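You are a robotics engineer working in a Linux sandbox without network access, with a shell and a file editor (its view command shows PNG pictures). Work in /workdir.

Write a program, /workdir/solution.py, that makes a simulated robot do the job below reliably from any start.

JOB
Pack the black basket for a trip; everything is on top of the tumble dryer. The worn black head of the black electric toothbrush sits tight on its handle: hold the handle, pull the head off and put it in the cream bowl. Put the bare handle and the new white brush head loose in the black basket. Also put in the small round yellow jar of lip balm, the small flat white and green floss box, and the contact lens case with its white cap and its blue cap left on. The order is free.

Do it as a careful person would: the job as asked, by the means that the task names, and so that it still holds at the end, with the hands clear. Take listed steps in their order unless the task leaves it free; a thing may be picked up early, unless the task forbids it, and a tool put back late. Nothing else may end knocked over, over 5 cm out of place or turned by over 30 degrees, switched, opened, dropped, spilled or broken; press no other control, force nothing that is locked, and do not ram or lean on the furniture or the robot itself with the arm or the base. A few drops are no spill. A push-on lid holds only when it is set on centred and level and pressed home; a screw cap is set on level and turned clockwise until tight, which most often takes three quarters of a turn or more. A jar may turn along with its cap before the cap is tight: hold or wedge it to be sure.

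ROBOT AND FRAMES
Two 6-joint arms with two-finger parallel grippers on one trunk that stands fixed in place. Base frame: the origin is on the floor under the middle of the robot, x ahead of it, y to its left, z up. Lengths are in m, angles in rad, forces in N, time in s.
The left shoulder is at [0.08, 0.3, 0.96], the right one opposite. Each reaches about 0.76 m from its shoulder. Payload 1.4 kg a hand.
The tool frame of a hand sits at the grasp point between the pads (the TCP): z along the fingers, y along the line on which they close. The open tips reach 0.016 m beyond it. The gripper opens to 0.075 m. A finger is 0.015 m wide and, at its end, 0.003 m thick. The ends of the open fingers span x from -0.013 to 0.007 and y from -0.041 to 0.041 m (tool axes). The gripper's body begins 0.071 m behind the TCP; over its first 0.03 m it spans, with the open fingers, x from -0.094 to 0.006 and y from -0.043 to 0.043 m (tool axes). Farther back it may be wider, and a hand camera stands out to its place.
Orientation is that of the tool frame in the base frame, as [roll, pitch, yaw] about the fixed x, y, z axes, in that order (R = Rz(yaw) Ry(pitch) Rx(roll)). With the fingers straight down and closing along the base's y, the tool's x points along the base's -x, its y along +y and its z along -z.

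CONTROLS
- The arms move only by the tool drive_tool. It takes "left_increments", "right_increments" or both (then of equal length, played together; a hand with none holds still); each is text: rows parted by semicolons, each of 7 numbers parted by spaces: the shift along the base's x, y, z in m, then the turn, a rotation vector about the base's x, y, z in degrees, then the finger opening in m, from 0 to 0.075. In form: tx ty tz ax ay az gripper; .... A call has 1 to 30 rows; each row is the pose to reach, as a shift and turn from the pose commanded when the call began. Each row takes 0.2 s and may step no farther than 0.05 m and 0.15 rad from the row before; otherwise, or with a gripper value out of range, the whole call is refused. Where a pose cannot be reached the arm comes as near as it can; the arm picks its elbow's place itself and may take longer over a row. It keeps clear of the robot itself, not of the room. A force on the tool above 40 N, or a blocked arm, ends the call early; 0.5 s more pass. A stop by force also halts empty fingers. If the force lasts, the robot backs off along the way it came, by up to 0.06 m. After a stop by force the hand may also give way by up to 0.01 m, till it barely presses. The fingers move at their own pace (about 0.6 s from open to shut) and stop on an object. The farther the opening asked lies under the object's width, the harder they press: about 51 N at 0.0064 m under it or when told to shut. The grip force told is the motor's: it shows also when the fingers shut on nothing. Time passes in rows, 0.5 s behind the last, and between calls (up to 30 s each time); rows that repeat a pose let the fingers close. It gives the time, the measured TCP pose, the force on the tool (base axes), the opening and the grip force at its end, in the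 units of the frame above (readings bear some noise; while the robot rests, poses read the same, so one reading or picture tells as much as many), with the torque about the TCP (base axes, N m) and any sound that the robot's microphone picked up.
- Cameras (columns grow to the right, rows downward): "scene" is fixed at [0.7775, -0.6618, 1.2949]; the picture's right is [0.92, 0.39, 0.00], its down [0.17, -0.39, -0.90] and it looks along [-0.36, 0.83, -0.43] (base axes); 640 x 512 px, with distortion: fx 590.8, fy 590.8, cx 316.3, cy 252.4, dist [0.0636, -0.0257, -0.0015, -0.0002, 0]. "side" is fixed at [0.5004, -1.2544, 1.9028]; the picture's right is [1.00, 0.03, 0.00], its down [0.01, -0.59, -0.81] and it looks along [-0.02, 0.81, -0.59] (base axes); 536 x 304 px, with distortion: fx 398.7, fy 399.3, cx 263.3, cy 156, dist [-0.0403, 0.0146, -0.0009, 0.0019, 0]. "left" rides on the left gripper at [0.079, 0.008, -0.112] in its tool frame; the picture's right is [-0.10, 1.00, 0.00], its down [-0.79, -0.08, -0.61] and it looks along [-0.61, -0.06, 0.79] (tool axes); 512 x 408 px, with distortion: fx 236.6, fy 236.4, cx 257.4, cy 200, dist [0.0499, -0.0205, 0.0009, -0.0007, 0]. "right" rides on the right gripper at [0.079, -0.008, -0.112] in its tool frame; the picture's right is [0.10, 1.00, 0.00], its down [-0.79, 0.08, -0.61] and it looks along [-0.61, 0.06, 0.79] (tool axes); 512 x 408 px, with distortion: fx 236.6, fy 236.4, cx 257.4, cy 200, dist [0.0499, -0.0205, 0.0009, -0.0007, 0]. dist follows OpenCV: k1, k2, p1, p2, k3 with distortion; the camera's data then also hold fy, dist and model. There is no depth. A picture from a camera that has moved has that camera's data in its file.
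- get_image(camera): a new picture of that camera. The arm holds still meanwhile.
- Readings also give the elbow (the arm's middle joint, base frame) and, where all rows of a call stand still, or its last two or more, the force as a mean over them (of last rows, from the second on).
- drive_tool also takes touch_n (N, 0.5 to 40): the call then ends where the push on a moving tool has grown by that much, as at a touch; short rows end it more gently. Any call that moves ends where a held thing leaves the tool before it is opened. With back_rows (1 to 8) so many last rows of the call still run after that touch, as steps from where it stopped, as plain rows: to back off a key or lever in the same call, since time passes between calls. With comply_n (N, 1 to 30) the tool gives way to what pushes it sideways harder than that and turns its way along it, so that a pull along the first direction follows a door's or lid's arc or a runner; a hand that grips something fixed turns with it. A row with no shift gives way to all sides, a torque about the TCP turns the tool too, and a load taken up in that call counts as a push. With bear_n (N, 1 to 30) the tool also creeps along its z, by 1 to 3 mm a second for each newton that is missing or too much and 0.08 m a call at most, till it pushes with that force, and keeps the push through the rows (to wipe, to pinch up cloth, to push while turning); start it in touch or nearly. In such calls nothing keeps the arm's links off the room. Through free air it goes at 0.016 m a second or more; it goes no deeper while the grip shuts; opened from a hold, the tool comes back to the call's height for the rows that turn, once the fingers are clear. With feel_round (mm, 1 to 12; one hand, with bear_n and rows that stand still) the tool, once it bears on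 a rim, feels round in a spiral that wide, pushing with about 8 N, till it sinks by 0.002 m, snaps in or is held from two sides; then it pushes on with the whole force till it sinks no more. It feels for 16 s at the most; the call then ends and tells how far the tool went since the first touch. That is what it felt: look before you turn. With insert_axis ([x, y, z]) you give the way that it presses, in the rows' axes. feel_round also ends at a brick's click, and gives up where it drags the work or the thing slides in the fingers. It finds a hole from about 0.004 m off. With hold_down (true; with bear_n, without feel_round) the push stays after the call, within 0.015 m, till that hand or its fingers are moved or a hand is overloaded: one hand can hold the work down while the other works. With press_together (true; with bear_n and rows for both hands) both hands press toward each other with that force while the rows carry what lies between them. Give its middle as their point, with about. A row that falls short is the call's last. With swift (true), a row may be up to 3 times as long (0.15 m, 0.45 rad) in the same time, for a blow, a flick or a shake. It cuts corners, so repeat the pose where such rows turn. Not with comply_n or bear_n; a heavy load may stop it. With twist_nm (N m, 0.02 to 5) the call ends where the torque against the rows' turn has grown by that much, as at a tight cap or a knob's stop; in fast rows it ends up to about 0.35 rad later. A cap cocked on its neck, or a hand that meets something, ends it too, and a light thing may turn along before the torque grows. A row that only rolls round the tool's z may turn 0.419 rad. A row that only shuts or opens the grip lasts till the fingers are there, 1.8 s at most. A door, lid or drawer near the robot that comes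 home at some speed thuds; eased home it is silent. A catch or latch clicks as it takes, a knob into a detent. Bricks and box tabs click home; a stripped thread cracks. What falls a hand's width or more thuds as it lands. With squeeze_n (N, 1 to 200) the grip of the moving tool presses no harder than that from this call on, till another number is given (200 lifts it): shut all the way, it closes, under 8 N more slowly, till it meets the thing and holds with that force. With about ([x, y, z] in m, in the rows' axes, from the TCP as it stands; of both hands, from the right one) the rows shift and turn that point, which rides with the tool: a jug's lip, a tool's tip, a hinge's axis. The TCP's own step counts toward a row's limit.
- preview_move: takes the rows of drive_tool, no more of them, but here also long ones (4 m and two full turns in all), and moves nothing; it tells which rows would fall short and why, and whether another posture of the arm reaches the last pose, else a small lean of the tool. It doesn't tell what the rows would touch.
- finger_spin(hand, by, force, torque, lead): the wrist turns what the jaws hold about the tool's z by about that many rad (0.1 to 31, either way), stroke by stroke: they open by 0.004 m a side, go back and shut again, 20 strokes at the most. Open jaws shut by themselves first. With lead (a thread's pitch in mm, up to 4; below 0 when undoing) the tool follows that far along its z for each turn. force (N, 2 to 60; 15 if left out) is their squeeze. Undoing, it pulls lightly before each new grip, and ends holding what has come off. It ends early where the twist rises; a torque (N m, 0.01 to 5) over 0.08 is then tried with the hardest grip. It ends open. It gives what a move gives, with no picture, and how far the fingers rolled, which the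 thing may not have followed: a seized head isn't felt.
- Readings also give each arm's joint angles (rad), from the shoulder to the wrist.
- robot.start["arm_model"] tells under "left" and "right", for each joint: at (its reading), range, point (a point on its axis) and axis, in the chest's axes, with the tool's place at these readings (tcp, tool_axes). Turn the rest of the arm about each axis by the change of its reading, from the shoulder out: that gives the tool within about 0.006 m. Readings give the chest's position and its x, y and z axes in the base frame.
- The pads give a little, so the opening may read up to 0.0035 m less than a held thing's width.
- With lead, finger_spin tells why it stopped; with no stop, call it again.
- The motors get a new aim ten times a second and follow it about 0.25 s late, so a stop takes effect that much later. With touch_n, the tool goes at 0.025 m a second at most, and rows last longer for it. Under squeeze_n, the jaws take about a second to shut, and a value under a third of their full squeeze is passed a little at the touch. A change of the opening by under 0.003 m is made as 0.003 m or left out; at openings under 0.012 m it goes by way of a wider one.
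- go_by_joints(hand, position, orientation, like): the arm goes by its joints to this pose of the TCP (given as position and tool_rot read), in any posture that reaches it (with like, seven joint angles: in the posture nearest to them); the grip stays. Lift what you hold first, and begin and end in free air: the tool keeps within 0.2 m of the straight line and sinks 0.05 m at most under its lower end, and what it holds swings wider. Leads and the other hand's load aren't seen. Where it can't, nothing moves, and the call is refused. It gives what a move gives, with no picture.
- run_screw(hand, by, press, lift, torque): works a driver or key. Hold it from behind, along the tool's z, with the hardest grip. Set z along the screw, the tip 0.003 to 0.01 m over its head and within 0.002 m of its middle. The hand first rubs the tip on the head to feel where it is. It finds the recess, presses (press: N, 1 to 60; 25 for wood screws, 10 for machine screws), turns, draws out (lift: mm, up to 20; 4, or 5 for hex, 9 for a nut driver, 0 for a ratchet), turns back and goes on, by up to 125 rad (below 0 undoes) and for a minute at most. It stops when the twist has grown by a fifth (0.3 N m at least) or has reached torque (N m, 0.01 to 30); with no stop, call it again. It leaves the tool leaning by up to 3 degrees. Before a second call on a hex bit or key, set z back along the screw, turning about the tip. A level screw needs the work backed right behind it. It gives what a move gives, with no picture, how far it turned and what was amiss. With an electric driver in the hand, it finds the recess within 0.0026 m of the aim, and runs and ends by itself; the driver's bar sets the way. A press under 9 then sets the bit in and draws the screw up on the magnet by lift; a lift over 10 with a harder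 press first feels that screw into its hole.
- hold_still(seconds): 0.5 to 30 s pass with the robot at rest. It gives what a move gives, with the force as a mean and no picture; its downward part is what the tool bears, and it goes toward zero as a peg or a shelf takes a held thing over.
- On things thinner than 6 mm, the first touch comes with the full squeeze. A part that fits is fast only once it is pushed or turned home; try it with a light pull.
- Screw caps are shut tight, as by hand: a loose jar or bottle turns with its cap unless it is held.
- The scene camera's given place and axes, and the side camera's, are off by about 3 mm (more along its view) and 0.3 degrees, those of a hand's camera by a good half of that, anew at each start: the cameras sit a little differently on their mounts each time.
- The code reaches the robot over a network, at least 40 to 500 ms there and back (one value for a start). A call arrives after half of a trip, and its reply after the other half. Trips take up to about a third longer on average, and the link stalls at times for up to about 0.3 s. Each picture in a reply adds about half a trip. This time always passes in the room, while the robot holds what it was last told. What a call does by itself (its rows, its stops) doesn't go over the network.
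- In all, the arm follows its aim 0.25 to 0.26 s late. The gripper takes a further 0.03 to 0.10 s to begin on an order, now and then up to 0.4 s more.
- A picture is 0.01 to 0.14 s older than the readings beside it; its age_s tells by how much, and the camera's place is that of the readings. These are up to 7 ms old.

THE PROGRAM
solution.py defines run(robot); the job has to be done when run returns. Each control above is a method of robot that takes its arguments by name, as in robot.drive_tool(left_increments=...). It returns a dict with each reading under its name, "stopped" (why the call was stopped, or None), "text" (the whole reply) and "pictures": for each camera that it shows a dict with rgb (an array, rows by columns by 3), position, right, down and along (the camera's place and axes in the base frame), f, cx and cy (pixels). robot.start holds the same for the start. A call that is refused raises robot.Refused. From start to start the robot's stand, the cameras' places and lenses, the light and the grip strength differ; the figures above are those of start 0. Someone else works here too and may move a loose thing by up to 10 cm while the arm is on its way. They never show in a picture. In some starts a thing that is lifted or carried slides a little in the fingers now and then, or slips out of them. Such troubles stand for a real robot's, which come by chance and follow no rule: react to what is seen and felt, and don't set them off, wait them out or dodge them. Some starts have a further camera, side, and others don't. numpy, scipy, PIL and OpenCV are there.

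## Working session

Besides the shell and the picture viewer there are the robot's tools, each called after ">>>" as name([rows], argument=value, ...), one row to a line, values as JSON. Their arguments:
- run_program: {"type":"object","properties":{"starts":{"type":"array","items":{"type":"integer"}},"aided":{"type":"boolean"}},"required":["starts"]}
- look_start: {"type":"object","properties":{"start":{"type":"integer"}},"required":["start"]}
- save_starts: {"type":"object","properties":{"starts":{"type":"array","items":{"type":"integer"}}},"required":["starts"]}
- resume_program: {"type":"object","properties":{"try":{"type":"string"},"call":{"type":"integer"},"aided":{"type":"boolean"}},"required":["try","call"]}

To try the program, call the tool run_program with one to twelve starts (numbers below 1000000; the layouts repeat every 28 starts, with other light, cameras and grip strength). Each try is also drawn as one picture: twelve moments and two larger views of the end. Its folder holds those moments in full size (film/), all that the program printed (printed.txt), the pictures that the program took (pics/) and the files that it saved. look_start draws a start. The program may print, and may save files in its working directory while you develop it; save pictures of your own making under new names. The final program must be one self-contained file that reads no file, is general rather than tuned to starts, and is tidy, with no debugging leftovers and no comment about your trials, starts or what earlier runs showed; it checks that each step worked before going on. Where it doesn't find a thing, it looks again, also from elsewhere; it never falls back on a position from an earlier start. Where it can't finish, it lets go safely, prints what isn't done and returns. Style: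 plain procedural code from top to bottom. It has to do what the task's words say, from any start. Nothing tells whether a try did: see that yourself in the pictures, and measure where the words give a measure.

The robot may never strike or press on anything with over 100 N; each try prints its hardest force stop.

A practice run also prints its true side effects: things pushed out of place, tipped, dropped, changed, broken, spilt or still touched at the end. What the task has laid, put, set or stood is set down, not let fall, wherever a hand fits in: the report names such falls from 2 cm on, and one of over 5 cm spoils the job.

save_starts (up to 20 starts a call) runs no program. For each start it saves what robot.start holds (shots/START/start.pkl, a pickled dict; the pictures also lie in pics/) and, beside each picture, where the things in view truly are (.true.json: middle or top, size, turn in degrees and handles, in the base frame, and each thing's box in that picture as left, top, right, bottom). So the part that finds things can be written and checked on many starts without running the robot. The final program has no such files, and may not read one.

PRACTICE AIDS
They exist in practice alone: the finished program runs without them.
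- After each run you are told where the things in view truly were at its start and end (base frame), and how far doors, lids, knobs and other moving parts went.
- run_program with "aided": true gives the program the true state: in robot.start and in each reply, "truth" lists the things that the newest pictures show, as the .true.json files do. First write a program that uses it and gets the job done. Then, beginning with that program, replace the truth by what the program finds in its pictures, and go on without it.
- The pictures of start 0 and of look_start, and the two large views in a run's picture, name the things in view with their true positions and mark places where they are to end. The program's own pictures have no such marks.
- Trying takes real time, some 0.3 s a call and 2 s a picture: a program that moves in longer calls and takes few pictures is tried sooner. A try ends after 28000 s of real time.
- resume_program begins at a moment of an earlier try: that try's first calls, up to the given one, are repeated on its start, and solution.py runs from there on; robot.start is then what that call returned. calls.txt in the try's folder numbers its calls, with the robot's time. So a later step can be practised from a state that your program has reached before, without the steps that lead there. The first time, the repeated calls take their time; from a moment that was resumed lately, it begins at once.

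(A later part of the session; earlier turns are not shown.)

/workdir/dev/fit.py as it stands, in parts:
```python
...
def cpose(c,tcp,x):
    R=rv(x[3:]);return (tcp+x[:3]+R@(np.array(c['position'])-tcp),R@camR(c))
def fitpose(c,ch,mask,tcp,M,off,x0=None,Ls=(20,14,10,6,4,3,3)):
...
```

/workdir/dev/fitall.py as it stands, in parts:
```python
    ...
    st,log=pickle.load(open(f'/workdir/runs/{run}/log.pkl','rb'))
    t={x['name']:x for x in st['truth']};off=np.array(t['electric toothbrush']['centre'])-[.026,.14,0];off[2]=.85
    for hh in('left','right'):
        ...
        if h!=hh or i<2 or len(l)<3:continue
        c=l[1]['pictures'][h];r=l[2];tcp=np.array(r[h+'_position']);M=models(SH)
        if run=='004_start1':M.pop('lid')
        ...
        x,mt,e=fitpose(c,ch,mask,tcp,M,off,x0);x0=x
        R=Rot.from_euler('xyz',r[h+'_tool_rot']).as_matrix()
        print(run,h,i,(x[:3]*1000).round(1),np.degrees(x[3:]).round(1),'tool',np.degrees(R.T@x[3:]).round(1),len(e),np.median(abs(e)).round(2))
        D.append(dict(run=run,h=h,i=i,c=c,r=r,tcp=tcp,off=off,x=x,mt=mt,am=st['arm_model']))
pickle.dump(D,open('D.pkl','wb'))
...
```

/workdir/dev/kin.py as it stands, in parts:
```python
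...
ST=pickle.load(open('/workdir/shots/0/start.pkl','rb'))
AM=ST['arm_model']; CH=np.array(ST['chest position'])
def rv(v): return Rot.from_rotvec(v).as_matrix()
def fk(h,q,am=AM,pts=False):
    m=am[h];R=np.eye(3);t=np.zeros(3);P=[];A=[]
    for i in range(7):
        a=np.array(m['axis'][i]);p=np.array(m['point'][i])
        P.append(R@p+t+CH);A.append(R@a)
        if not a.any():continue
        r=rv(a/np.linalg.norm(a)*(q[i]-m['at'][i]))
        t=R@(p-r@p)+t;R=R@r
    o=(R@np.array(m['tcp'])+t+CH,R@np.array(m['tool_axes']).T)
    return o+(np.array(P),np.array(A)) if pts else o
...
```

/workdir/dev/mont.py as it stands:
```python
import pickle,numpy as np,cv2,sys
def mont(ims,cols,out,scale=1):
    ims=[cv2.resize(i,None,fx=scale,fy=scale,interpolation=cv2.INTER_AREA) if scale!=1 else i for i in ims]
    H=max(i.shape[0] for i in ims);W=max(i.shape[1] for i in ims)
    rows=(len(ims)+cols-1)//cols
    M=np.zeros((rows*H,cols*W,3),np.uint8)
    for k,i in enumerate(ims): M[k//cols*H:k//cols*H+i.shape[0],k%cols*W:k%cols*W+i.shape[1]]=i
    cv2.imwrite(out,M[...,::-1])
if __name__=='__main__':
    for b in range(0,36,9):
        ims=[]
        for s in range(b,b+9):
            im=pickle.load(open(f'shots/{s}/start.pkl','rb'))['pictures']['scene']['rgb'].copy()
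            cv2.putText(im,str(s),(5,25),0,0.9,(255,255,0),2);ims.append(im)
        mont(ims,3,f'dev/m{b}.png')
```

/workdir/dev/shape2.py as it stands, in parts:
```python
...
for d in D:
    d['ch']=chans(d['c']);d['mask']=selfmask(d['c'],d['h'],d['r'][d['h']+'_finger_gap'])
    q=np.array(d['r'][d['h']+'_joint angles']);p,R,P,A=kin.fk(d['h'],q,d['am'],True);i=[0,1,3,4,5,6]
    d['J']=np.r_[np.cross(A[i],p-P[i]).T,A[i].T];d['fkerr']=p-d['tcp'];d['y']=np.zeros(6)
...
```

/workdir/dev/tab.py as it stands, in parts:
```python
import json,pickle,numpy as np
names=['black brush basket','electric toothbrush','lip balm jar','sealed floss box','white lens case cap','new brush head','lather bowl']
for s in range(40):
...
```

View /workdir/dev/v.png

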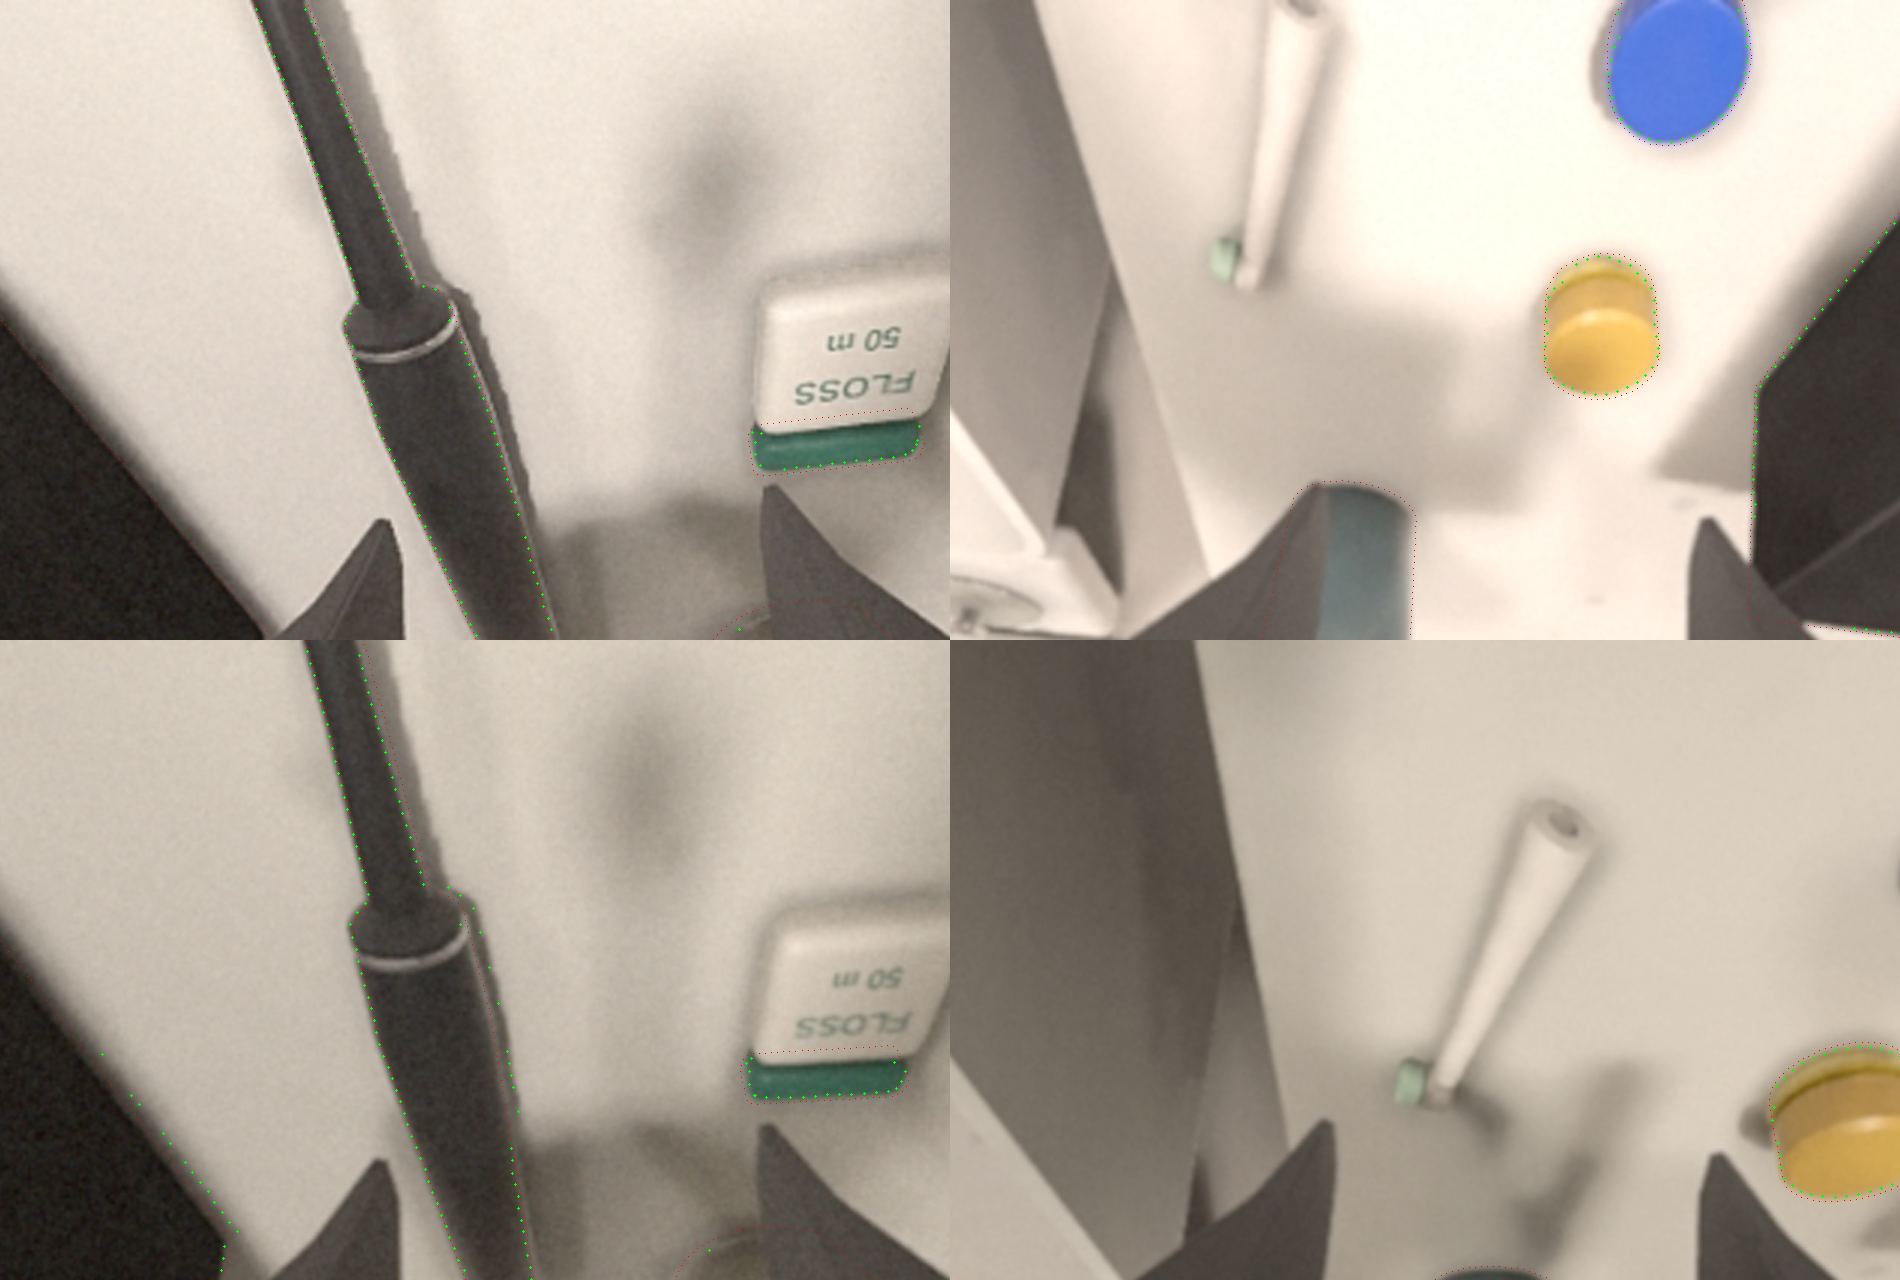

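```bash
mkdir -p /workdir/src; cd /workdir/src; cat > 1_geometry.py <<'E'
"""Pack the black basket and put the toothbrush's worn head in the cream bowl.

Things are found by fitting their outlines to the hand cameras' pictures. The
basket's outline also tells how far each arm's joints lie from their readings.
Poses are 4 x 4 matrices in the base frame; lengths are in m, angles in rad.
"""
import cv2
import numpy as np
from scipy.spatial.transform import Rotation

HANDS = ("left", "right")
DEG = np.pi / 180
JOINTS = [0, 1, 3, 4, 5, 6]
APPLIANCE_HEIGHT = 0.85
WORK_X = (0.28, 0.82)
WORK_Y = (-0.42, 0.50)
FULL_OPEN = 0.075

state = {}


# ---------------------------------------------------------------- geometry

def shift(x=0.0, y=0.0, z=0.0):
    x, y, z = np.broadcast_arrays(x, y, z)
    pose = np.tile(np.eye(4), x.shape + (1, 1))
    pose[..., :3, 3] = np.stack([x, y, z], -1)
    return pose


def turn(axis, angle):
    angle = np.asarray(angle, float)
    i, j = {"x": (1, 2), "y": (2, 0), "z": (0, 1)}[axis]
    pose = np.tile(np.eye(4), angle.shape + (1, 1))
    pose[..., i, i] = pose[..., j, j] = np.cos(angle)
    pose[..., j, i] = np.sin(angle)
    pose[..., i, j] = -np.sin(angle)
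    return pose


def twist(values):
    """The pose for a shift and a rotation vector."""
    pose = shift(*values[:3])
    pose[:3, :3] = cv2.Rodrigues(np.array(values[3:6], float))[0]
    return pose


def difference(start, end):
    """Shift and rotation vector, in base axes, from one pose to another."""
    spin = Rotation.from_matrix(end[:3, :3] @ start[:3, :3].T).as_rotvec()
    return np.r_[end[:3, 3] - start[:3, 3], spin]


def displaced(pose, values):
    """The pose shifted, and turned about its own origin, in base axes."""
    result = twist(np.r_[0, 0, 0, values[3:6]]) @ pose
    result[:3, 3] = pose[:3, 3] + values[:3]
    return result


def inv(pose):
    return np.linalg.inv(pose)


def moved(pose, points):
    return points @ np.swapaxes(pose[..., :3, :3], -1, -2) + pose[..., None, :3, 3]


def heading(pose):
    return np.arctan2(pose[..., 1, 0], pose[..., 0, 0])


def pointing(yaw, pitch, roll=0.0):
    """Fingers down, leaning ahead by pitch, rolled sideways, then turned by yaw."""
    return turn("z", yaw) @ turn("x", roll) @ turn("y", np.pi - np.asarray(pitch))


def combinations(*ranges):
    return [axis.ravel() for axis in np.meshgrid(*ranges, indexing="ij")]


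def span(low, high, step):
    return np.arange(low, high + step / 2, step)


# ---------------------------------------------------------------- the things

def slab(half_length, half_width, corner, z, x=0.0):
    """Points round a level rectangle with rounded corners."""
    points = []
    for quarter, (sx, sy) in enumerate([(1, 1), (-1, 1), (-1, -1), (1, -1)]):
        for angle in (quarter + np.linspace(0, 1, 7)) * np.pi / 2:
            points.append([x + sx * (half_length - corner) + corner * np.cos(angle),
                           sy * (half_width - corner) + corner * np.sin(angle), z])
    return np.array(points)


def upright(profile, x=0.0):
    """Points of a round upright body, from pairs of height and radius."""
    return np.concatenate([slab(radius, radius, radius, z, x) for z, radius in profile])


def lying(profile, z, x=0.0):
    """Points of a round body that lies along x, from pairs of place and radius."""
    return upright(profile)[:, [2, 0, 1]] + [x, 0, z]


def in_layers(lower, upper, count):
    return np.concatenate([lower + share * (upper - lower) for share in np.linspace(0, 1, count)])


HANDLE_AXIS = 0.015
HEAD_AXIS = 0.006
HEAD_ON_HANDLE = -0.116
HANDLE = [(-0.075, 0.0056), (-0.0706, 0.0118), (-0.045, 0.0137), (-0.01, 0.0135), (0.02, 0.0131),
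          (0.0724, 0.012), (0.0754, 0.009)]
STEM = [(-0.029, 0.0031), (-0.005, 0.0041), (0.018, 0.005), (0.041, 0.006)]
TIP = [(-0.040, 0.002), (-0.038, 0.0047), (-0.034, 0.006), (-0.030, 0.0047), (-0.028, 0.002)]

# parts: convex bodies with their colours; anchor: a point in the part that the colour mark
# picks out; size: half length, half width, corner radius, height, taper; period: the turn
# after which the thing looks the same; grips: place along x, closing direction, width.
THINGS = {
    "basket": dict(
        parts=[("black", in_layers(slab(0.0847, 0.040, 0.003, 0), slab(0.0943, 0.049, 0.005, 0.09), 2))],
        mark="jet", anchor=(0, 0, 0.045), size=(0.0945, 0.0495, 0.006, 0.09, 0.0095), period=180),
    "bowl": dict(
        parts=[("cream", upright([(0, 0.032), (0.022, 0.0423), (0.046, 0.0478)]))],
        mark="cream", anchor=(0, 0, 0.03), size=(0.048, 0.048, 0.048, 0.046, 0.014), period=0),
    "mug": dict(
        parts=[("teal", upright([(0, 0.0302), (0.096, 0.0338)]))],
        mark="teal", anchor=(0, 0, 0.05), size=(0.036, 0.036, 0.036, 0.097, 0), period=0),
    "lip balm": dict(
        parts=[("yellow", upright([(0.001, 0.0175), (0.026, 0.0175)]))],
        mark="yellow", anchor=(0, 0, 0.014), size=(0.018, 0.018, 0.018, 0.026, 0), period=0,
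        grips=[(0.0, yaw * DEG, 0.036) for yaw in range(0, 360, 10)]),
    "lens case": dict(
        parts=[("blue", upright([(0.005, 0.015), (0.016, 0.015)], 0.016)),
               ("white", upright([(0.011, 0.015), (0.016, 0.015)], -0.016))],
        mark="blue", anchor=(0.016, 0, 0.014), size=(0.031, 0.015, 0.015, 0.016, 0), period=360,
        grips=[(0.0, 0.0, 0.028), (0.0, np.pi, 0.028)]),
    "floss": dict(
        parts=[("green", in_layers(slab(0.0045, 0.021, 0.003, 0.002, 0.020),
                                   slab(0.0045, 0.021, 0.003, 0.0135, 0.020), 2)),
               ("white", in_layers(slab(0.020, 0.0205, 0.004, 0.003, -0.0045),
                                   slab(0.020, 0.0205, 0.004, 0.0145, -0.0045), 2))],
        mark="green", anchor=(0.021, 0, 0.014), size=(0.025, 0.021, 0.004, 0.016, 0), period=360,
        grips=[(-0.003, 0.0, 0.042), (-0.003, np.pi, 0.042),
               (0.0, np.pi / 2, 0.05), (0.0, -np.pi / 2, 0.05)]),
    "new head": dict(
        parts=[("white", lying([(place, radius - 0.0004) for place, radius in STEM], HEAD_AXIS))],
        mark="mint", anchor=(-0.034, 0, HEAD_AXIS), size=(0.041, 0.008, 0.006, 0.013, 0), period=360,
        grips=[(0.008, 0.0, 0.0095), (0.008, np.pi, 0.0095)]),
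    "worn head": dict(
        parts=[("black", lying(STEM, HEAD_AXIS)), ("black", lying(TIP, HEAD_AXIS))],
        mark="black", anchor=(0.02, 0, HEAD_AXIS), size=(0.041, 0.008, 0.006, 0.013, 0), period=360,
        grips=[(0.008, 0.0, 0.0095), (0.008, np.pi, 0.0095)]),
    "handle": dict(
        parts=[("black", lying(HANDLE, HANDLE_AXIS))],
        mark="black", anchor=(0, 0, HANDLE_AXIS), size=(0.076, 0.014, 0.006, 0.028, 0), period=360,
        grips=[(0.015, np.pi, 0.027), (-0.015, 0.0, 0.027)]),
    "toothbrush": dict(
        parts=[("black", lying(HANDLE, HANDLE_AXIS)),
               ("black", lying(STEM, HANDLE_AXIS, HEAD_ON_HANDLE)),
               ("black", lying(TIP, HANDLE_AXIS, HEAD_ON_HANDLE))],
        mark="black", anchor=(-0.04, 0, HANDLE_AXIS), size=(0.117, 0.014, 0.006, 0.028, 0), middle=-0.041,
        period=360, grips=[(-0.095, 0.0, 0.0105)]),
}


# ---------------------------------------------------------------- the arms

def forward(hand, angles):
    """The tool's pose at these joint angles."""
    model = state["arms"][hand]
    pose = state["chest"]
    for joint, angle in zip(JOINTS, angles):
        axis, point = np.array(model["axis"][joint]), np.array(model["point"][joint])
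        spin = twist(np.r_[point, axis / np.linalg.norm(axis) * (angle - model["at"][joint])])
        pose = pose @ spin @ shift(*-point)
    tool = shift(*model["tcp"])
    tool[:3, :3] = Rotation.from_matrix(np.transpose(model["tool_axes"])).as_matrix()
    return pose @ tool


def posture(hand, poses):
    """Heading, shoulder, elbow and wrist angles of the linkage, and its stretch (1 is straight)."""
    model = state["arms"][hand]
    point, axis = np.array(model["point"]), np.array(model["axis"])
    upper, fore = np.linalg.norm(point[3] - point[1]), np.linalg.norm(point[4] - point[3])
    crossing = point[6] + axis[6] * ((point[5] - point[6]) @ axis[6])
    local = inv(state["chest"]) @ poses
    wrist = moved(local, (np.array(model["tool_axes"]) @ (crossing - model["tcp"]))[None])[..., 0, :]
    yaw = np.arctan2(wrist[..., 1] - point[0, 1], wrist[..., 0] - point[0, 0])
    axes = turn("z", -yaw) @ local
    lean = np.arctan2(axes[..., 0, 2], -axes[..., 2, 2])
    side = np.arcsin(np.clip(axes[..., 1, 2], -1, 1))
    rest = turn("x", -side) @ turn("y", lean) @ axes
    roll = np.arctan2(-rest[..., 0, 1], rest[..., 1, 1])
    link = np.linalg.norm(crossing - point[4])
    out = (np.linalg.norm(wrist[..., :2] - point[0, :2], axis=-1)
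           - np.linalg.norm(point[1, :2] - point[0, :2]) - link * np.sin(lean))
    up = wrist[..., 2] - point[1, 2] + link * np.cos(lean)
    reach = np.hypot(out, up)
    elbow = np.arccos(np.clip((reach ** 2 - upper ** 2 - fore ** 2) / (2 * upper * fore), -1, 1))
    shoulder = np.arctan2(out, up) - np.arctan2(fore * np.sin(elbow), upper + fore * np.cos(elbow))
    angles = np.stack([yaw, shoulder, elbow, np.pi - lean - shoulder - elbow, side, roll], -1)
    return angles, reach / (upper + fore)


def inverse(hand, poses):
    """Joint angles for tool poses, and how much room the arm has left there (below 0: none)."""
    model = state["arms"][hand]
    axis, limits = np.array(model["axis"]), np.array(model["range"])[JOINTS]
    home = np.array(model["at"])[JOINTS]
    signs = np.sign([axis[0, 2], axis[1, 1], axis[3, 1], axis[4, 1], axis[5, 0], axis[6, 2]])
    linkage, stretch = posture(hand, poses)
    angles = home + signs * (linkage - posture(hand, forward(hand, home))[0])
    read = angles - joint_errors(hand)
    room = np.minimum(read - limits[:, 0], limits[:, 1] - read).min(-1) - 0.06
    return angles, np.minimum(room, (0.982 - stretch) * 5)


def arm_slice(hand):
    return slice(0, 6) if hand == "left" else slice(6, 12)


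def joint_errors(hand):
    return state["estimate"][arm_slice(hand)]


def read_pose(hand):
    pose = shift(*state["reading"][hand + "_position"])
    pose[:3, :3] = Rotation.from_euler("xyz", state["reading"][hand + "_tool_rot"]).as_matrix()
    return pose


def read_angles(hand):
    return np.array(state["reading"][hand + "_joint angles"])[JOINTS]


def correction(hand, angles, errors):
    """Takes a pose that rides on the hand from where it is read to where it is."""
    return forward(hand, angles + errors) @ inv(forward(hand, angles))


def tool_pose(hand):
    return correction(hand, read_angles(hand), joint_errors(hand)) @ read_pose(hand)


def finger_gap(hand):
    return state["reading"][hand + "_finger_gap"]


def top():
    """Height of the dryer's top."""
    return state["estimate"][12]


def on_top(x, y, yaw):
    return shift(x, y, top()) @ turn("z", yaw)


def begin(robot):
    """Sets up what is known at the start.

    The estimate holds six joint errors for each arm, the top's height and the basket's x, y and yaw.
    """
    start = robot.start
    chest = shift(*start["chest position"])
    chest[:3, :3] = np.transpose(start["chest axes"])
    state.clear()
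    state.update(robot=robot, reading=start, arms=start["arm_model"], chest=chest,
                 estimate=np.r_[np.zeros(12), APPLIANCE_HEIGHT, 0, 0, 0],
                 spread=np.diag(np.r_[np.zeros(12), 0.004, 1, 1, 1] ** 2),
                 places={}, held={}, packed={}, commanded={}, gaps={})
    for hand in HANDS:
        angles = read_angles(hand)
        tool = forward(hand, angles)
        lever = np.transpose([difference(tool, forward(hand, angles + 1e-4 * unit))[:3] / 1e-4
                              for unit in np.eye(6)])
        certainty = np.eye(6) / (3.5 * DEG) ** 2 + lever.T @ lever / 0.004 ** 2
        state["spread"][arm_slice(hand), arm_slice(hand)] = inv(certainty)
        state["commanded"][hand] = read_pose(hand)
        state["gaps"][hand] = FULL_OPEN


E
cat > 2_vision.py <<'E'
# ---------------------------------------------------------------- seeing

COLOURS = ("black", "white", "yellow", "blue", "green", "teal", "cream")
FINGER_TIP = np.array([(0.009, 0, 0.013), (0.009, 0.002, 0.013), (-0.001, 0, 0.013),
                       (0.009, 0.008, -0.019), (-0.03, 0, -0.019), (0.009, 0, -0.019)])
FINGER_ROOT = np.array([(0.009, 0.008, -0.019), (-0.03, 0, -0.019), (0.009, 0, -0.019),
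                        (0.009, 0.024, -0.053), (0.008, 0.024, -0.072), (0.008, 0, -0.072),
                        (-0.06, 0, -0.045), (-0.06, 0.024, -0.075)])
PALM = np.array(combinations([-0.094, 0.009], [-0.05, 0.05], [-0.064, -0.13])).T
WRIST = np.array(combinations([-0.13, -0.01], [-0.04, 0.04], [-0.1, -0.28])).T
STALK = np.array(combinations([-0.02, 0.097], [-0.02, 0.02], [-0.095, -0.13])).T


def hand_bodies(gap):
    fingers = [(body + [0, gap / 2, 0]) * [1, side, 1] for body in (FINGER_TIP, FINGER_ROOT) for side in (-1, 1)]
    return fingers + [PALM]


def pixels(view, points):
    """Where points, given in the camera's frame, lie in the picture."""
    lens = view["lens"]
    k1, k2, p1, p2, k3 = lens["dist"]
    depth = np.maximum(points[..., 2], 1e-3)
    x, y = np.clip(points[..., 0] / depth, -6, 6), np.clip(points[..., 1] / depth, -6, 6)
    r2 = np.minimum(x * x + y * y, 2.2)
    radial = 1 + r2 * (k1 + r2 * (k2 + r2 * k3))
    return np.stack([lens["f"] * (x * radial + 2 * p1 * x * y + p2 * (r2 + 2 * x * x)) + lens["cx"],
                     lens["fy"] * (y * radial + p1 * (r2 + 2 * y * y) + 2 * p2 * x * y) + lens["cy"]], -1)


def ahead(points):
    """The corners of a convex body, cut off just before the camera."""
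    front, back = points[points[:, 2] >= 0.02], points[points[:, 2] < 0.02]
    share = (front[:, None, 2:] - 0.02) / (front[:, None, 2:] - back[None, :, 2:])
    return np.concatenate([front, (front[:, None] + share * (back[None] - front[:, None])).reshape(-1, 3)])


def footprint(view, bodies, pose, margin):
    """The pixels that convex bodies at this pose cover."""
    mask = np.zeros(view["shape"], np.uint8)
    for body in bodies:
        points = ahead(moved(inv(view["camera"]) @ pose, body))
        if len(points) > 2:
            corners = np.round(pixels(view, points)).astype(np.int32)
            cv2.fillConvexPoly(mask, cv2.convexHull(corners), 1)
    return cv2.dilate(mask, cv2.getStructuringElement(cv2.MORPH_ELLIPSE, (2 * margin + 1,) * 2)) > 0


def sample(image, spots):
    """Values of a picture between its pixels; NaN outside it."""
    flat = spots.reshape(-1, 2).astype(np.float32)
    padded = np.pad(flat, ((0, 1024 - len(flat) % 1024), (0, 0))).reshape(-1, 1024, 2)
    values = cv2.remap(image, padded, None, cv2.INTER_LINEAR, borderValue=np.nan)
    return values.ravel()[:len(flat)].reshape(spots.shape[:-1])


def make_view(camera, picture):
    """Turns a picture into colour maps that do not depend on the light, with the hands masked out."""
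    read = shift(*picture["position"])
    read[:3, :3] = Rotation.from_matrix(np.transpose([picture[key] for key in ("right", "down", "along")])).as_matrix()
    rgb = cv2.GaussianBlur(np.asarray(picture["rgb"], np.float32), (0, 0), 0.7)
    view = dict(name=camera, lens=picture, shape=rgb.shape[:2], read=read, camera=read)
    if camera in HANDS:
        view["camera"] = correction(camera, read_angles(camera), joint_errors(camera)) @ read
    hidden = np.zeros(view["shape"], bool)
    for hand in HANDS:
        bodies = hand_bodies(finger_gap(hand)) + ([] if hand == camera else [WRIST, STALK])
        hidden |= footprint(view, bodies, tool_pose(hand), 4 if hand == camera else 7)
    grey = rgb.mean(2)
    white = np.percentile(grey[~hidden], 80)
    surface = rgb[~hidden & (grey > 0.55 * white) & (rgb.max(2) < 248)]
    tint = np.median(surface / surface.mean(1, keepdims=True), 0) if len(surface) > 200 else np.ones(3)
    red, green, blue = np.moveaxis(rgb / tint.astype(np.float32), 2, 0)
    level = 0.5 * cv2.GaussianBlur(grey, (0, 0), 4) + 0.2 * white
    light = grey / white
    view["colours"] = dict(
        black=-np.log(np.minimum(light, 0.7) + 0.05) / 0.5,
        white=np.log(np.maximum(light, 0.15)) / 0.05,
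        yellow=(red - blue) / level / 0.25,
        blue=(blue - red) / level / 0.25,
        green=(green - red) / level / 0.12,
        teal=((green + blue) / 2 - red) / level / 0.07,
        cream=cv2.GaussianBlur(red - blue, (0, 0), 0.8) / level / 0.045)
    smooth = cv2.GaussianBlur(rgb / tint.astype(np.float32), (0, 0), 0.8)
    red, green, blue = np.moveaxis(smooth / (smooth.mean(2, keepdims=True) + 0.05 * white), 2, 0)
    view["marks"] = dict(
        jet=light < 0.26,
        black=light < 0.45,
        yellow=(red - blue > 0.4) & (green - blue > 0.2),
        blue=(blue - red > 0.6) & (blue - green > 0.35),
        green=(green - red > 0.25) & (green > blue - 0.03),
        teal=(green - red > 0.1) & (blue - red > 0.1) & (np.abs(blue - green) < 0.15),
        mint=(green - red > 0.045) & (green - blue > 0.015) & (light > 0.3),
        cream=(red - blue > 0.06) & (red - blue < 0.45) & (light > 0.3))
    view["light"] = light
    view["hidden"] = hidden
    return view


def colour_maps(view, name, hidden):
    return {colour: np.where(hidden, np.nan, view["colours"][colour]).astype(np.float32)
            for colour, _ in THINGS[name]["parts"]}


def outline(view, name, relative, spacing):
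    """Points along a thing's outline (in its own frame), with outward normals in the picture and colours."""
    hulls = []
    for colour, body in THINGS[name]["parts"]:
        points = ahead(moved(relative, body))
        if len(points) > 2:
            flat = points[:, :2] / points[:, 2:] * view["lens"]["f"]
            order = cv2.convexHull(flat.astype(np.float32), returnPoints=False)[:, 0]
            edges = np.roll(flat[order], -1, 0) - flat[order]
            lengths = np.linalg.norm(edges, axis=1) + 1e-9
            hulls.append((colour, points[order], flat[order], lengths, edges[:, ::-1] * [1, -1] / lengths[:, None]))
    spots, normals, colours = [np.zeros((0, 3))], [np.zeros((0, 2))], []
    for index, (colour, points, flat, lengths, outward) in enumerate(hulls):
        ends = np.r_[0, np.cumsum(lengths)]
        along = np.arange(spacing / 2, ends[-1], spacing)
        edge = np.searchsorted(ends, along) - 1
        share = ((along - ends[edge]) / lengths[edge])[:, None]
        first, second = points[edge], np.roll(points, -1, 0)[edge]
        share = share / second[:, 2:] / (share / second[:, 2:] + (1 - share) / first[:, 2:])
        spot = first + share * (second - first)
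        seen = spot[:, :2] / spot[:, 2:] * view["lens"]["f"]
        keep = np.abs(seen).max(1) < 0.8 * view["shape"][1]
        for other, (_, _, corners, _, sides) in enumerate(hulls):
            if other != index:
                keep &= (seen @ sides.T - (corners * sides).sum(1)).max(1) > 1
        spots.append(spot[keep])
        normals.append(outward[edge][keep])
        colours += [colour] * keep.sum()
    return moved(inv(relative), np.concatenate(spots)), np.concatenate(normals), np.array(colours, str)


def match_edges(view, maps, name, relative, reach):
    """For each outline point, the strongest edge of its colour within reach pixels (NaN if none)."""
    points, normals, colours = outline(view, name, relative, 3)
    spots = pixels(view, moved(relative, points))
    steps = span(-reach - 1.5, reach + 1.5, 0.5)
    profiles = np.full((len(points), len(steps)), np.nan)
    for colour, image in maps.items():
        mine = colours == colour
        profiles[mine] = sample(image, spots[mine, None] + normals[mine, None] * steps[:, None])
    drops = profiles[:, :-4] - profiles[:, 4:]
    visible = np.isfinite(drops[:, drops.shape[1] // 2])
    drops = np.nan_to_num(drops, nan=-1)
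    peaks = (drops[:, 1:-1] >= drops[:, :-2]) & (drops[:, 1:-1] >= drops[:, 2:]) & (drops[:, 2:] > 0) & (drops[:, :-2] > 0)
    nearness = 1 - 0.4 * np.abs(steps[3:-3]) / reach
    best = (drops[:, 1:-1] * peaks * nearness).argmax(1)
    before, peak, after = (drops[np.arange(len(best)), best + k] for k in range(3))
    offset = steps[3:-3][best] + 0.25 * (before - after) / np.minimum(before - 2 * peak + after, -1e-6)
    offset[~visible | (peak < 0.35) | ~peaks[np.arange(len(best)), best]] = np.nan
    return points, normals, colours, spots + normals * offset[:, None], visible


def fit_outline(view, maps, name, relative_of, prior, spread, start, reaches):
    """Fits the values that relative_of turns into the thing's pose in the camera's frame.

    Gives the values, their spread, the share of the visible outline that lies on edges and the
    share of the outline that is visible. One more value takes up the swelling by blur.
    """
    prior, values = np.r_[prior, 0.3], np.r_[start, 0.3]
    certainty = np.diag(np.r_[np.zeros(len(start)), 1 / 0.5 ** 2])
    certainty[:-1, :-1] = inv(spread)
    for reach in reaches:
        points, normals, colours, edges, visible = match_edges(view, maps, name, relative_of(values[:-1]), reach)
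        found = np.isfinite(edges[:, 0])

        def misses(guess):
            spots = pixels(view, moved(relative_of(guess[:-1]), points[found]))
            return ((spots - edges[found]) * normals[found]).sum(1) - guess[-1]

        miss = misses(values)
        slopes = np.transpose([(misses(values + 1e-5 * unit) - miss) / 1e-5 for unit in np.eye(len(values))])
        for _ in range(4):
            weights = 0.3 / (1 + (miss / max(0.8, reach / 3)) ** 2)
            normal = slopes.T @ (weights[:, None] * slopes) + certainty
            step = np.linalg.solve(normal, slopes.T @ (weights * miss) + certainty @ (values - prior))
            values, miss = values - step, miss - slopes @ step
    good = np.zeros(len(found), bool)
    good[found] = np.abs(miss) < np.where(colours[found] == "white", 2.5, 1.6)
    shares = [good[colours == colour].sum() / max(6, visible[colours == colour].sum()) for colour in maps]
    return values[:-1], inv(normal)[:-1, :-1], float(np.mean(shares)), visible.sum() / max(len(visible), 1)


def guesses(view, maps, name, hidden, near):
    """The most likely x, y and yaw of a thing that rests on the top, best first."""
    thing = THINGS[name]
    step = 0.008 if thing["size"][3] > 0.04 else 0.003
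    anchor = np.array(thing["anchor"], float)
    xs, ys = span(*WORK_X, step), span(*WORK_Y, step)
    grid = np.transpose(combinations(xs, ys, [top() + anchor[2]]))
    mark = (view["marks"][thing["mark"]] & ~hidden).astype(np.float32)
    seeds = sample(mark, pixels(view, moved(inv(view["camera"]), grid))) > 0.5
    if thing["mark"] == "mint":
        seeds = cv2.dilate(seeds.reshape(len(xs), -1).astype(np.uint8), np.ones((5, 5), np.uint8)).ravel() > 0
    if near is not None:
        seeds &= np.linalg.norm(grid - moved(near, anchor[None]), axis=1) < 0.03
    grid = grid[seeds]
    cells = np.unique(np.floor(grid[:, :2] / 0.06), axis=0, return_inverse=True)[1].ravel()
    yaws = np.arange(0, max(thing["period"], 1), 20) * DEG
    if near is not None and thing["period"]:
        yaws = heading(near) + np.array([-20, 0, 20]) * DEG
    fine = np.array([-8, -4, 0, 4, 8] if thing["period"] else [0]) * DEG
    results = []
    for cell in np.unique(cells):
        spots = grid[cells == cell]
        for yaw in yaws:
            relative = inv(view["camera"]) @ shift(*spots.mean(0)) @ turn("z", yaw) @ shift(*-anchor)
            extent = view["lens"]["f"] * thing["size"][0] / max(relative[2, 3], 0.05)
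            points, normals, colours = outline(view, name, relative, max(extent / 9, 2))
            if len(points) < 12:
                continue
            outward = np.c_[normals, np.zeros(len(normals))] @ relative[:3, :3] * step
            x, spin = combinations(np.arange(len(spots)), yaw + fine)
            poses = shift(*spots[x].T) @ turn("z", spin) @ shift(*-anchor)
            relatives = (inv(view["camera"]) @ poses).astype(np.float32)
            scores = 0
            for colour, image in maps.items():
                mine = colours == colour
                inner, outer = (sample(image, pixels(view, moved(relatives, probes.astype(np.float32))))
                                for probes in (points[mine] - outward[mine], points[mine] + outward[mine]))
                scores = scores + np.nan_to_num(np.clip(inner - outer, -1, 1), nan=0.2).sum(1) / max(mine.sum(), 1)
            best = scores.argmax()
            results.append((scores[best] / len(maps), *poses[best, :2, 3], spin[best]))
    chosen = []
    for score, *place in sorted(results, reverse=True):
        distinct = all(np.abs(np.subtract(place, other) / [0.01, 0.01, 0.3]).max() > 1 for other in chosen)
        if score > 0.25 and distinct and len(chosen) < 4:
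            chosen.append(np.array(place))
    return chosen


def out_of_sight(view, name):
    """Pixels that tell nothing about a thing on the top: the hands, their loads and the basket."""
    hidden = view["hidden"].copy()
    for hand, (load, grip) in state["held"].items():
        hidden |= footprint(view, [body for _, body in THINGS[load]["parts"]], tool_pose(hand) @ grip, 8)
    if name != "basket" and "basket" in state["places"]:
        hidden |= footprint(view, [THINGS["basket"]["parts"][0][1]], state["places"]["basket"], 3)
    return hidden


def spot(view, name, near=None):
    """The pose of a thing that rests on the top, or None if this picture does not show it there."""
    hidden = out_of_sight(view, name)
    maps = colour_maps(view, name, hidden)
    to_camera = inv(view["camera"])
    spread = np.diag([0.006, 0.006, 0.15 if THINGS[name]["period"] else 1e-3]) ** 2
    starts = guesses(view, maps, name, hidden, near)
    if near is not None:
        starts.insert(0, np.r_[near[:2, 3], heading(near)])
    best, best_score = None, 0
    for start in starts:
        place, _, quality, visible = fit_outline(view, maps, name, lambda values: to_camera @ on_top(*values),
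                                                 start, spread, start, (7, 5, 4, 3, 3))
        score = quality * (0.8 + 0.2 * visible)
        state.setdefault("trace", []).append((name, place, quality, visible))  #D
        if quality > 0.6 and visible > (0.6 if near is None else 0.35) and score > best_score + 0.02:
            best, best_score = on_top(*place), score
    return best


def forget_basket():
    """Lets the next picture set the basket's place anew."""
    state["spread"][13:, :] = state["spread"][:, 13:] = 0
    state["spread"][13:, 13:] = np.diag([0.05, 0.05, 0.5]) ** 2


def sight_basket(view):
    """Updates the basket's place and the joint errors from the basket's outline; tells if it showed."""
    hand = view["name"]
    hidden = out_of_sight(view, "basket")
    maps = colour_maps(view, "basket", hidden)
    angles, tool = read_angles(hand), read_pose(hand)
    lens_on_tool = inv(tool) @ view["read"]

    def relative_of(values):
        camera = correction(hand, angles, values[arm_slice(hand)]) @ tool @ twist(values[16:]) @ lens_on_tool
        return inv(camera) @ shift(*values[13:15], values[12]) @ turn("z", values[15])

    def attempt(place, loose, reaches):
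        prior = np.r_[state["estimate"][:13], place, np.zeros(6)]
        spread = np.diag(np.r_[np.zeros(16), [0.0013] * 3, [0.004] * 3] ** 2)
        spread[:16, :16] = state["spread"]
        if loose:
            spread[13:16, :] = spread[:, 13:16] = 0
            spread[13:16, 13:16] = np.diag([0.05, 0.05, 0.5]) ** 2
        values, after, quality, visible = fit_outline(view, maps, "basket", relative_of, prior, spread, prior, reaches)
        surprise = (values - prior) @ np.linalg.solve(spread, values - prior)
        state.setdefault("trace", []).append(("basket", values[13:16], quality, visible, surprise, loose))  #D
        if quality < 0.65 or visible < (0.4 if loose else 0.25) or surprise > 35:
            return False
        state["estimate"], state["spread"] = values[:16], after[:16, :16]
        state["places"]["basket"] = on_top(*values[13:16])
        view["camera"] = correction(hand, angles, joint_errors(hand)) @ view["read"]
        view["basket"] = state["places"]["basket"] @ inv(relative_of(values))
        return True

    unsure = np.sqrt(np.trace(state["spread"][arm_slice(hand), arm_slice(hand)])) > 4.5 * DEG
    wide = (24, 16, 12, 8, 5, 3, 3)
    if "basket" in state["places"] and attempt(state["estimate"][13:], False, wide if unsure else wide[3:]):
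        return True
    return any(attempt(place, True, wide) for place in guesses(view, maps, "basket", hidden, None)[:2])


E
cd /workdir/dev; cat > lib.py <<'E'
import glob,types,pickle,numpy as np,cv2,sys,time
src=''.join(open(f).read() for f in sorted(glob.glob('/workdir/src/[0-9]_*.py')))
open('/workdir/dev/_all.py','w').write(src)
sys.path.insert(0,'/workdir/dev')
import _all as S
from mont import mont
def truth_poses(truth):
    t={x['name']:x for x in truth};o={}
    def put(n,k,dy):
        if k in t and 'centre' in t[k]: o[n]=(t[k]['centre'][0],t[k]['centre'][1],np.radians(t[k]['yaw']+dy),t[k]['centre'][2])
    put('basket','black brush basket',0);put('bowl','lather bowl',0);put('mug','tooth mug',0);put('lip balm','lip balm jar',0);put('floss','sealed floss box',90);put('toothbrush','electric toothbrush',90);put('new head','new brush head',180);put('worn head','worn brush head',90)
    if 'white lens case cap' in t and 'blue lens case cap' in t:
        a,b=np.array(t['white lens case cap']['centre']),np.array(t['blue lens case cap']['centre']);o['lens case']=(*(a+b)[:2]/2,np.arctan2(*(b-a)[1::-1]),(a+b)[2]/2)
    return o
def show(view,poses,k=1.5,g=.7,col=(255,0,0)):
    im=cv2.resize((255*(view['lens']['rgb']/255.)**g).astype(np.uint8),None,fx=k,fy=k,interpolation=cv2.INTER_CUBIC)
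    for n,T in poses:
        rel=S.inv(view['camera'])@T;p,_,_=S.outline(view,n,rel,3)
        for u in (S.pixels(view,S.moved(rel,p))+.5)*k: cv2.circle(im,(int(u[0]),int(u[1])),1,col,-1)
    return im
E
cat > t1.py <<'E'
from lib import *
np.set_printoptions(suppress=True,linewidth=160)
for run in ['004_start1','004_start3','004_start5','004_start6']:
    st,log=pickle.load(open(f'/workdir/runs/{run}/log.pkl','rb'))
    S.begin(types.SimpleNamespace(start=st));T=truth_poses(st['truth'])
    if run[-1]=='1':
        for h in S.HANDS:
            q=S.read_angles(h)+np.random.randn(6)*.4;print('ik',abs(S.inverse(h,S.forward(h,q))[0]-q).max())
    b=T['toothbrush'];T['mug']=(b[0]+.194,b[1]-.32,0)
    for i in (2,3,4,5,6,7,10,11,12,13):
        h,im,r=log[i];S.state['reading']=r;S.state['trace']=[]
        t0=time.time();v=S.make_view(h,im['pictures'][h]);ok=S.sight_basket(v);tr=S.state['trace'][-1]
        o=f"{i}{h[0]} B{int(ok)} q{tr[2]:.2f} v{tr[3]:.1f} s{tr[4]:.0f} "
        for n in (['toothbrush','floss','bowl'] if h=='left' else ['lip balm','lens case','new head','mug']):
            S.state['trace']=[];P=S.spot(v,n);q=max([(t[2],t[3]) for t in S.state['trace']]+[(0,0)])
            o+=f"|{n[:4]} {q[0]:.2f}/{q[1]:.1f} "
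            if P is not None: o+=f"{(P[0,3]-T[n][0])*1e3:.0f},{(P[1,3]-T[n][1])*1e3:.0f}"+(f",{(np.degrees(S.heading(P)-T[n][2])+180)%360-180:.0f} " if S.THINGS[n]['period'] else ' ')
        print(o,f"{time.time()-t0:.1f}s")
    print(run,np.degrees(S.state['estimate'][:12]).round(1),S.state['estimate'][12:].round(4))
E
python3 t1.py
```

```text
ik 3.248736278482767e-05
ik 6.398851785371917e-05
2l B1 q0.99 v0.7 s3 |toot 0.99/1.0 -1,-4,-1 |flos 0.66/1.0 46,-5,178 |bowl 0.97/0.6  2.1s
3r B1 q0.97 v0.8 s4 |lip  1.00/1.0 -5,-2 |lens 1.00/1.0 -4,-0,-2 |new  1.00/1.0 1,-1,-13 |mug 0.52/0.5  0.5s
4l B1 q0.99 v0.9 s1 |toot 0.98/0.8 2,0,-1 |flos 0.90/0.6 1,2,-1 |bowl 0.89/1.0 1,-0  1.3s
5r B1 q0.98 v0.9 s0 |lip  1.00/1.0 -4,-2 |lens 0.97/1.0 -3,-1,-2 |new  0.98/1.0 2,-1,-13 |mug 0.32/0.6  0.4s
6l B1 q0.99 v0.8 s2 |toot 0.95/1.0 -1,1,0 |flos 0.62/1.0 45,-0,177 |bowl 0.80/1.0 0,2  1.5s
7r B1 q0.97 v0.8 s2 |lip  1.00/0.9 -4,-2 |lens 1.00/1.0 -3,-1,-2 |new  0.98/1.0 2,1,-12 |mug 0.84/0.9 -1,-1  0.4s
10l B1 q0.99 v0.4 s2 |toot 0.99/0.6 8,-0,-1 |flos 0.95/1.0 0,1,-0 |bowl 0.82/0.4  1.1s
11r B1 q0.95 v0.3 s1 |lip  1.00/1.0 -3,-3 |lens 0.85/1.0 -3,-2,0 |new  0.96/1.0 7,-1,-13 |mug 0.00/0.0  0.3s
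12l B1 q1.00 v0.5 s0 |toot 0.96/1.0 -2,0,-0 |flos 0.94/0.9 -4,-1,-2 |bowl 0.12/0.8  1.1s
13r B1 q0.99 v0.3 s2 |lip  0.97/0.6 |lens 0.79/0.7 -2,-7,8 |new  1.00/1.0 3,-3,-12 |mug 0.85/0.4  0.3s
004_start1 [-0.4 -2.4  2.7 -3.1 -1.   0.2  1.1  1.5 -1.6  1.5  3.6 -2.2] [ 0.8493  0.4782  0.0786 -0.0076]
2l B1 q1.00 v0.6 s1 |toot 0.96/1.0 7,6,5 |flos 0.82/1.0 3,6,9 |bowl 0.50/0.4  2.2s
3r B1 q0.98 v0.8 s2 |lip  1.00/1.0 2,-4 |lens 0.90/1.0 1,-4,-2 |new  1.00/0.8 -127,357,177 |mug 0.79/0.5  0.5s
4l B1 q0.99 v0.9 s1 |toot 0.99/0.9 1,-1,1 |flos 0.82/0.8 -2,1,1 |bowl 0.89/1.0 1,2  1.8s
5r B1 q0.98 v0.9 s1 |lip  1.00/1.0 1,-5 |lens 0.99/1.0 1,-5,-2 |new  0.98/1.0 7,-4,-12 |mug 0.83/0.4  0.4s
6l B1 q0.97 v0.7 s2 |toot 0.97/0.9 -0,-0,1 |flos 0.55/1.0 |bowl 0.77/1.0 1,3  1.6s
7r B1 q0.99 v0.8 s2 |lip  1.00/0.9 3,-1 |lens 0.98/1.0 2,-1,-2 |new  0.96/1.0 9,0,-12 |mug 0.85/1.0 9,-1  0.3s
10l B1 q0.97 v0.4 s2 |toot 0.95/0.7 2,-1,0 |flos 0.91/1.0 -3,-0,0 |bowl 0.45/0.3  0.9s
11r B1 q0.96 v0.3 s2 |lip  1.00/1.0 1,-2 |lens 0.93/1.0 1,-3,-1 |new  0.95/1.0 10,-2,-12 |mug 0.00/0.0  0.3s
12l B1 q0.99 v0.4 s2 |toot 0.97/0.9 -2,-1,1 |flos 0.82/0.6 -2,-6,14 |bowl 0.19/0.6  1.2s
13r B1 q1.00 v0.4 s1 |lip  1.00/0.8 0,-5 |lens 0.84/0.7 -0,-6,0 |new  1.00/1.0 6,-4,-12 |mug 0.65/0.5  0.3s
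004_start3 [-1.6  0.7 -0.4  1.  -3.7 -3.4 -0.8 -0.2 -0.  -0.2 -1.2  0.4] [ 0.8518  0.5301 -0.0211  0.0061]
2l B1 q1.00 v0.7 s1 |toot 0.99/1.0 -0,-4,-1 |flos 0.55/1.0 |bowl 0.87/0.5  1.6s
3r B1 q0.95 v0.8 s3 |lip  1.00/1.0 5,1 |lens 0.97/1.0 5,1,-0 |new  1.00/0.9 -124,357,179 |mug 0.83/0.4  0.5s
4l B1 q0.98 v0.9 s0 |toot 0.97/0.8 5,3,1 |flos 0.88/0.7 1,5,-1 |bowl 0.86/1.0 5,5  1.3s
5r B1 q0.98 v0.9 s1 |lip  1.00/1.0 4,0 |lens 1.00/1.0 4,0,-2 |new  0.95/1.0 10,1,-12 |mug 0.40/0.6  0.3s
6l B1 q0.97 v0.7 s1 |toot 0.94/1.0 2,4,1 |flos 0.53/1.0 |bowl 0.78/1.0 3,6  1.5s
7r B1 q0.98 v0.9 s4 |lip  1.00/0.8 3,5 |lens 1.00/1.0 3,4,-2 |new  1.00/0.5 10,6,-12 |mug 0.80/1.0 7,6  0.4s
10l B1 q0.97 v0.4 s1 |toot 0.96/0.6 8,3,0 |flos 0.54/1.0 |bowl 0.85/0.4  0.9s
11r B1 q0.96 v0.3 s0 |lip  1.00/1.0 1,-0 |lens 0.91/1.0 2,-0,-0 |new  0.91/0.8 10,1,-13 |mug 0.47/0.2  0.3s
12l B1 q1.00 v0.5 s1 |toot 0.95/1.0 1,3,0 |flos 0.74/0.7 2,-3,16 |bowl 0.11/0.5  1.2s
13r B1 q0.99 v0.4 s2 |lip  0.97/0.7 -0,-4 |lens 0.76/0.8 1,-2,-7 |new  1.00/1.0 5,-2,-12 |mug 0.92/0.4  0.3s
004_start5 [-0.8 -1.1  1.7 -2.1 -1.   0.9 -1.7  0.6 -1.1  2.3 -2.8  0.7] [ 0.8504  0.4813  0.0307 -0.0026]
2l B1 q1.00 v0.7 s0 |toot 0.97/1.0 -1,-7,-2 |flos 0.68/0.9 52,-10,171 |bowl 0.91/0.6  1.6s
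3r B1 q0.96 v0.9 s5 |lip  1.00/1.0 1,-6 |lens 1.00/1.0 2,-6,-1 |new  1.00/0.9 10,-6,-12 |mug 0.80/0.5  0.4s
4l B1 q0.98 v0.9 s0 |toot 0.96/0.8 4,-1,-0 |flos 0.81/0.8 1,1,-0 |bowl 0.78/1.0 3,0  1.5s
5r B1 q0.99 v0.9 s1 |lip  1.00/1.0 3,-6 |lens 0.94/0.8 2,-6,-1 |new  0.98/1.0 9,-5,-12 |mug 0.59/0.8  0.4s
6l B1 q0.95 v0.7 s1 |toot 0.94/1.0 1,0,0 |flos 0.68/1.0 47,-0,180 |bowl 0.79/1.0 2,2  1.5s
7r B1 q0.98 v0.9 s1 |lip  1.00/1.0 3,-4 |lens 1.00/1.0 3,-4,-2 |new  0.96/1.0 11,-3,-12 |mug 0.82/1.0 9,-3  0.3s
10l B1 q0.94 v0.4 s0 |toot 0.94/0.7 7,-1,-0 |flos 0.92/1.0 1,1,-0 |bowl 0.78/0.4  0.9s
11r B1 q0.94 v0.4 s6 |lip  1.00/1.0 7,-2 |lens 0.99/1.0 8,-2,-0 |new  0.95/1.0 17,-2,-12 |mug 1.00/0.3  0.3s
12l B1 q1.00 v0.5 s2 |toot 0.94/1.0 2,-0,1 |flos 0.54/0.6 |bowl 0.26/0.6  1.1s
13r B1 q0.99 v0.4 s7 |lip  1.00/1.0 10,-0 |lens 0.64/0.7 20,13,-71 |new  1.00/1.0 16,-1,-11 |mug 0.82/0.6  0.3s
004_start6 [-0.6 -0.1  0.5 -0.7  0.2  2.4 -1.  -1.4  1.6 -3.9 -1.6  2.7] [ 0.8504  0.5357 -0.02    0.0146]
```

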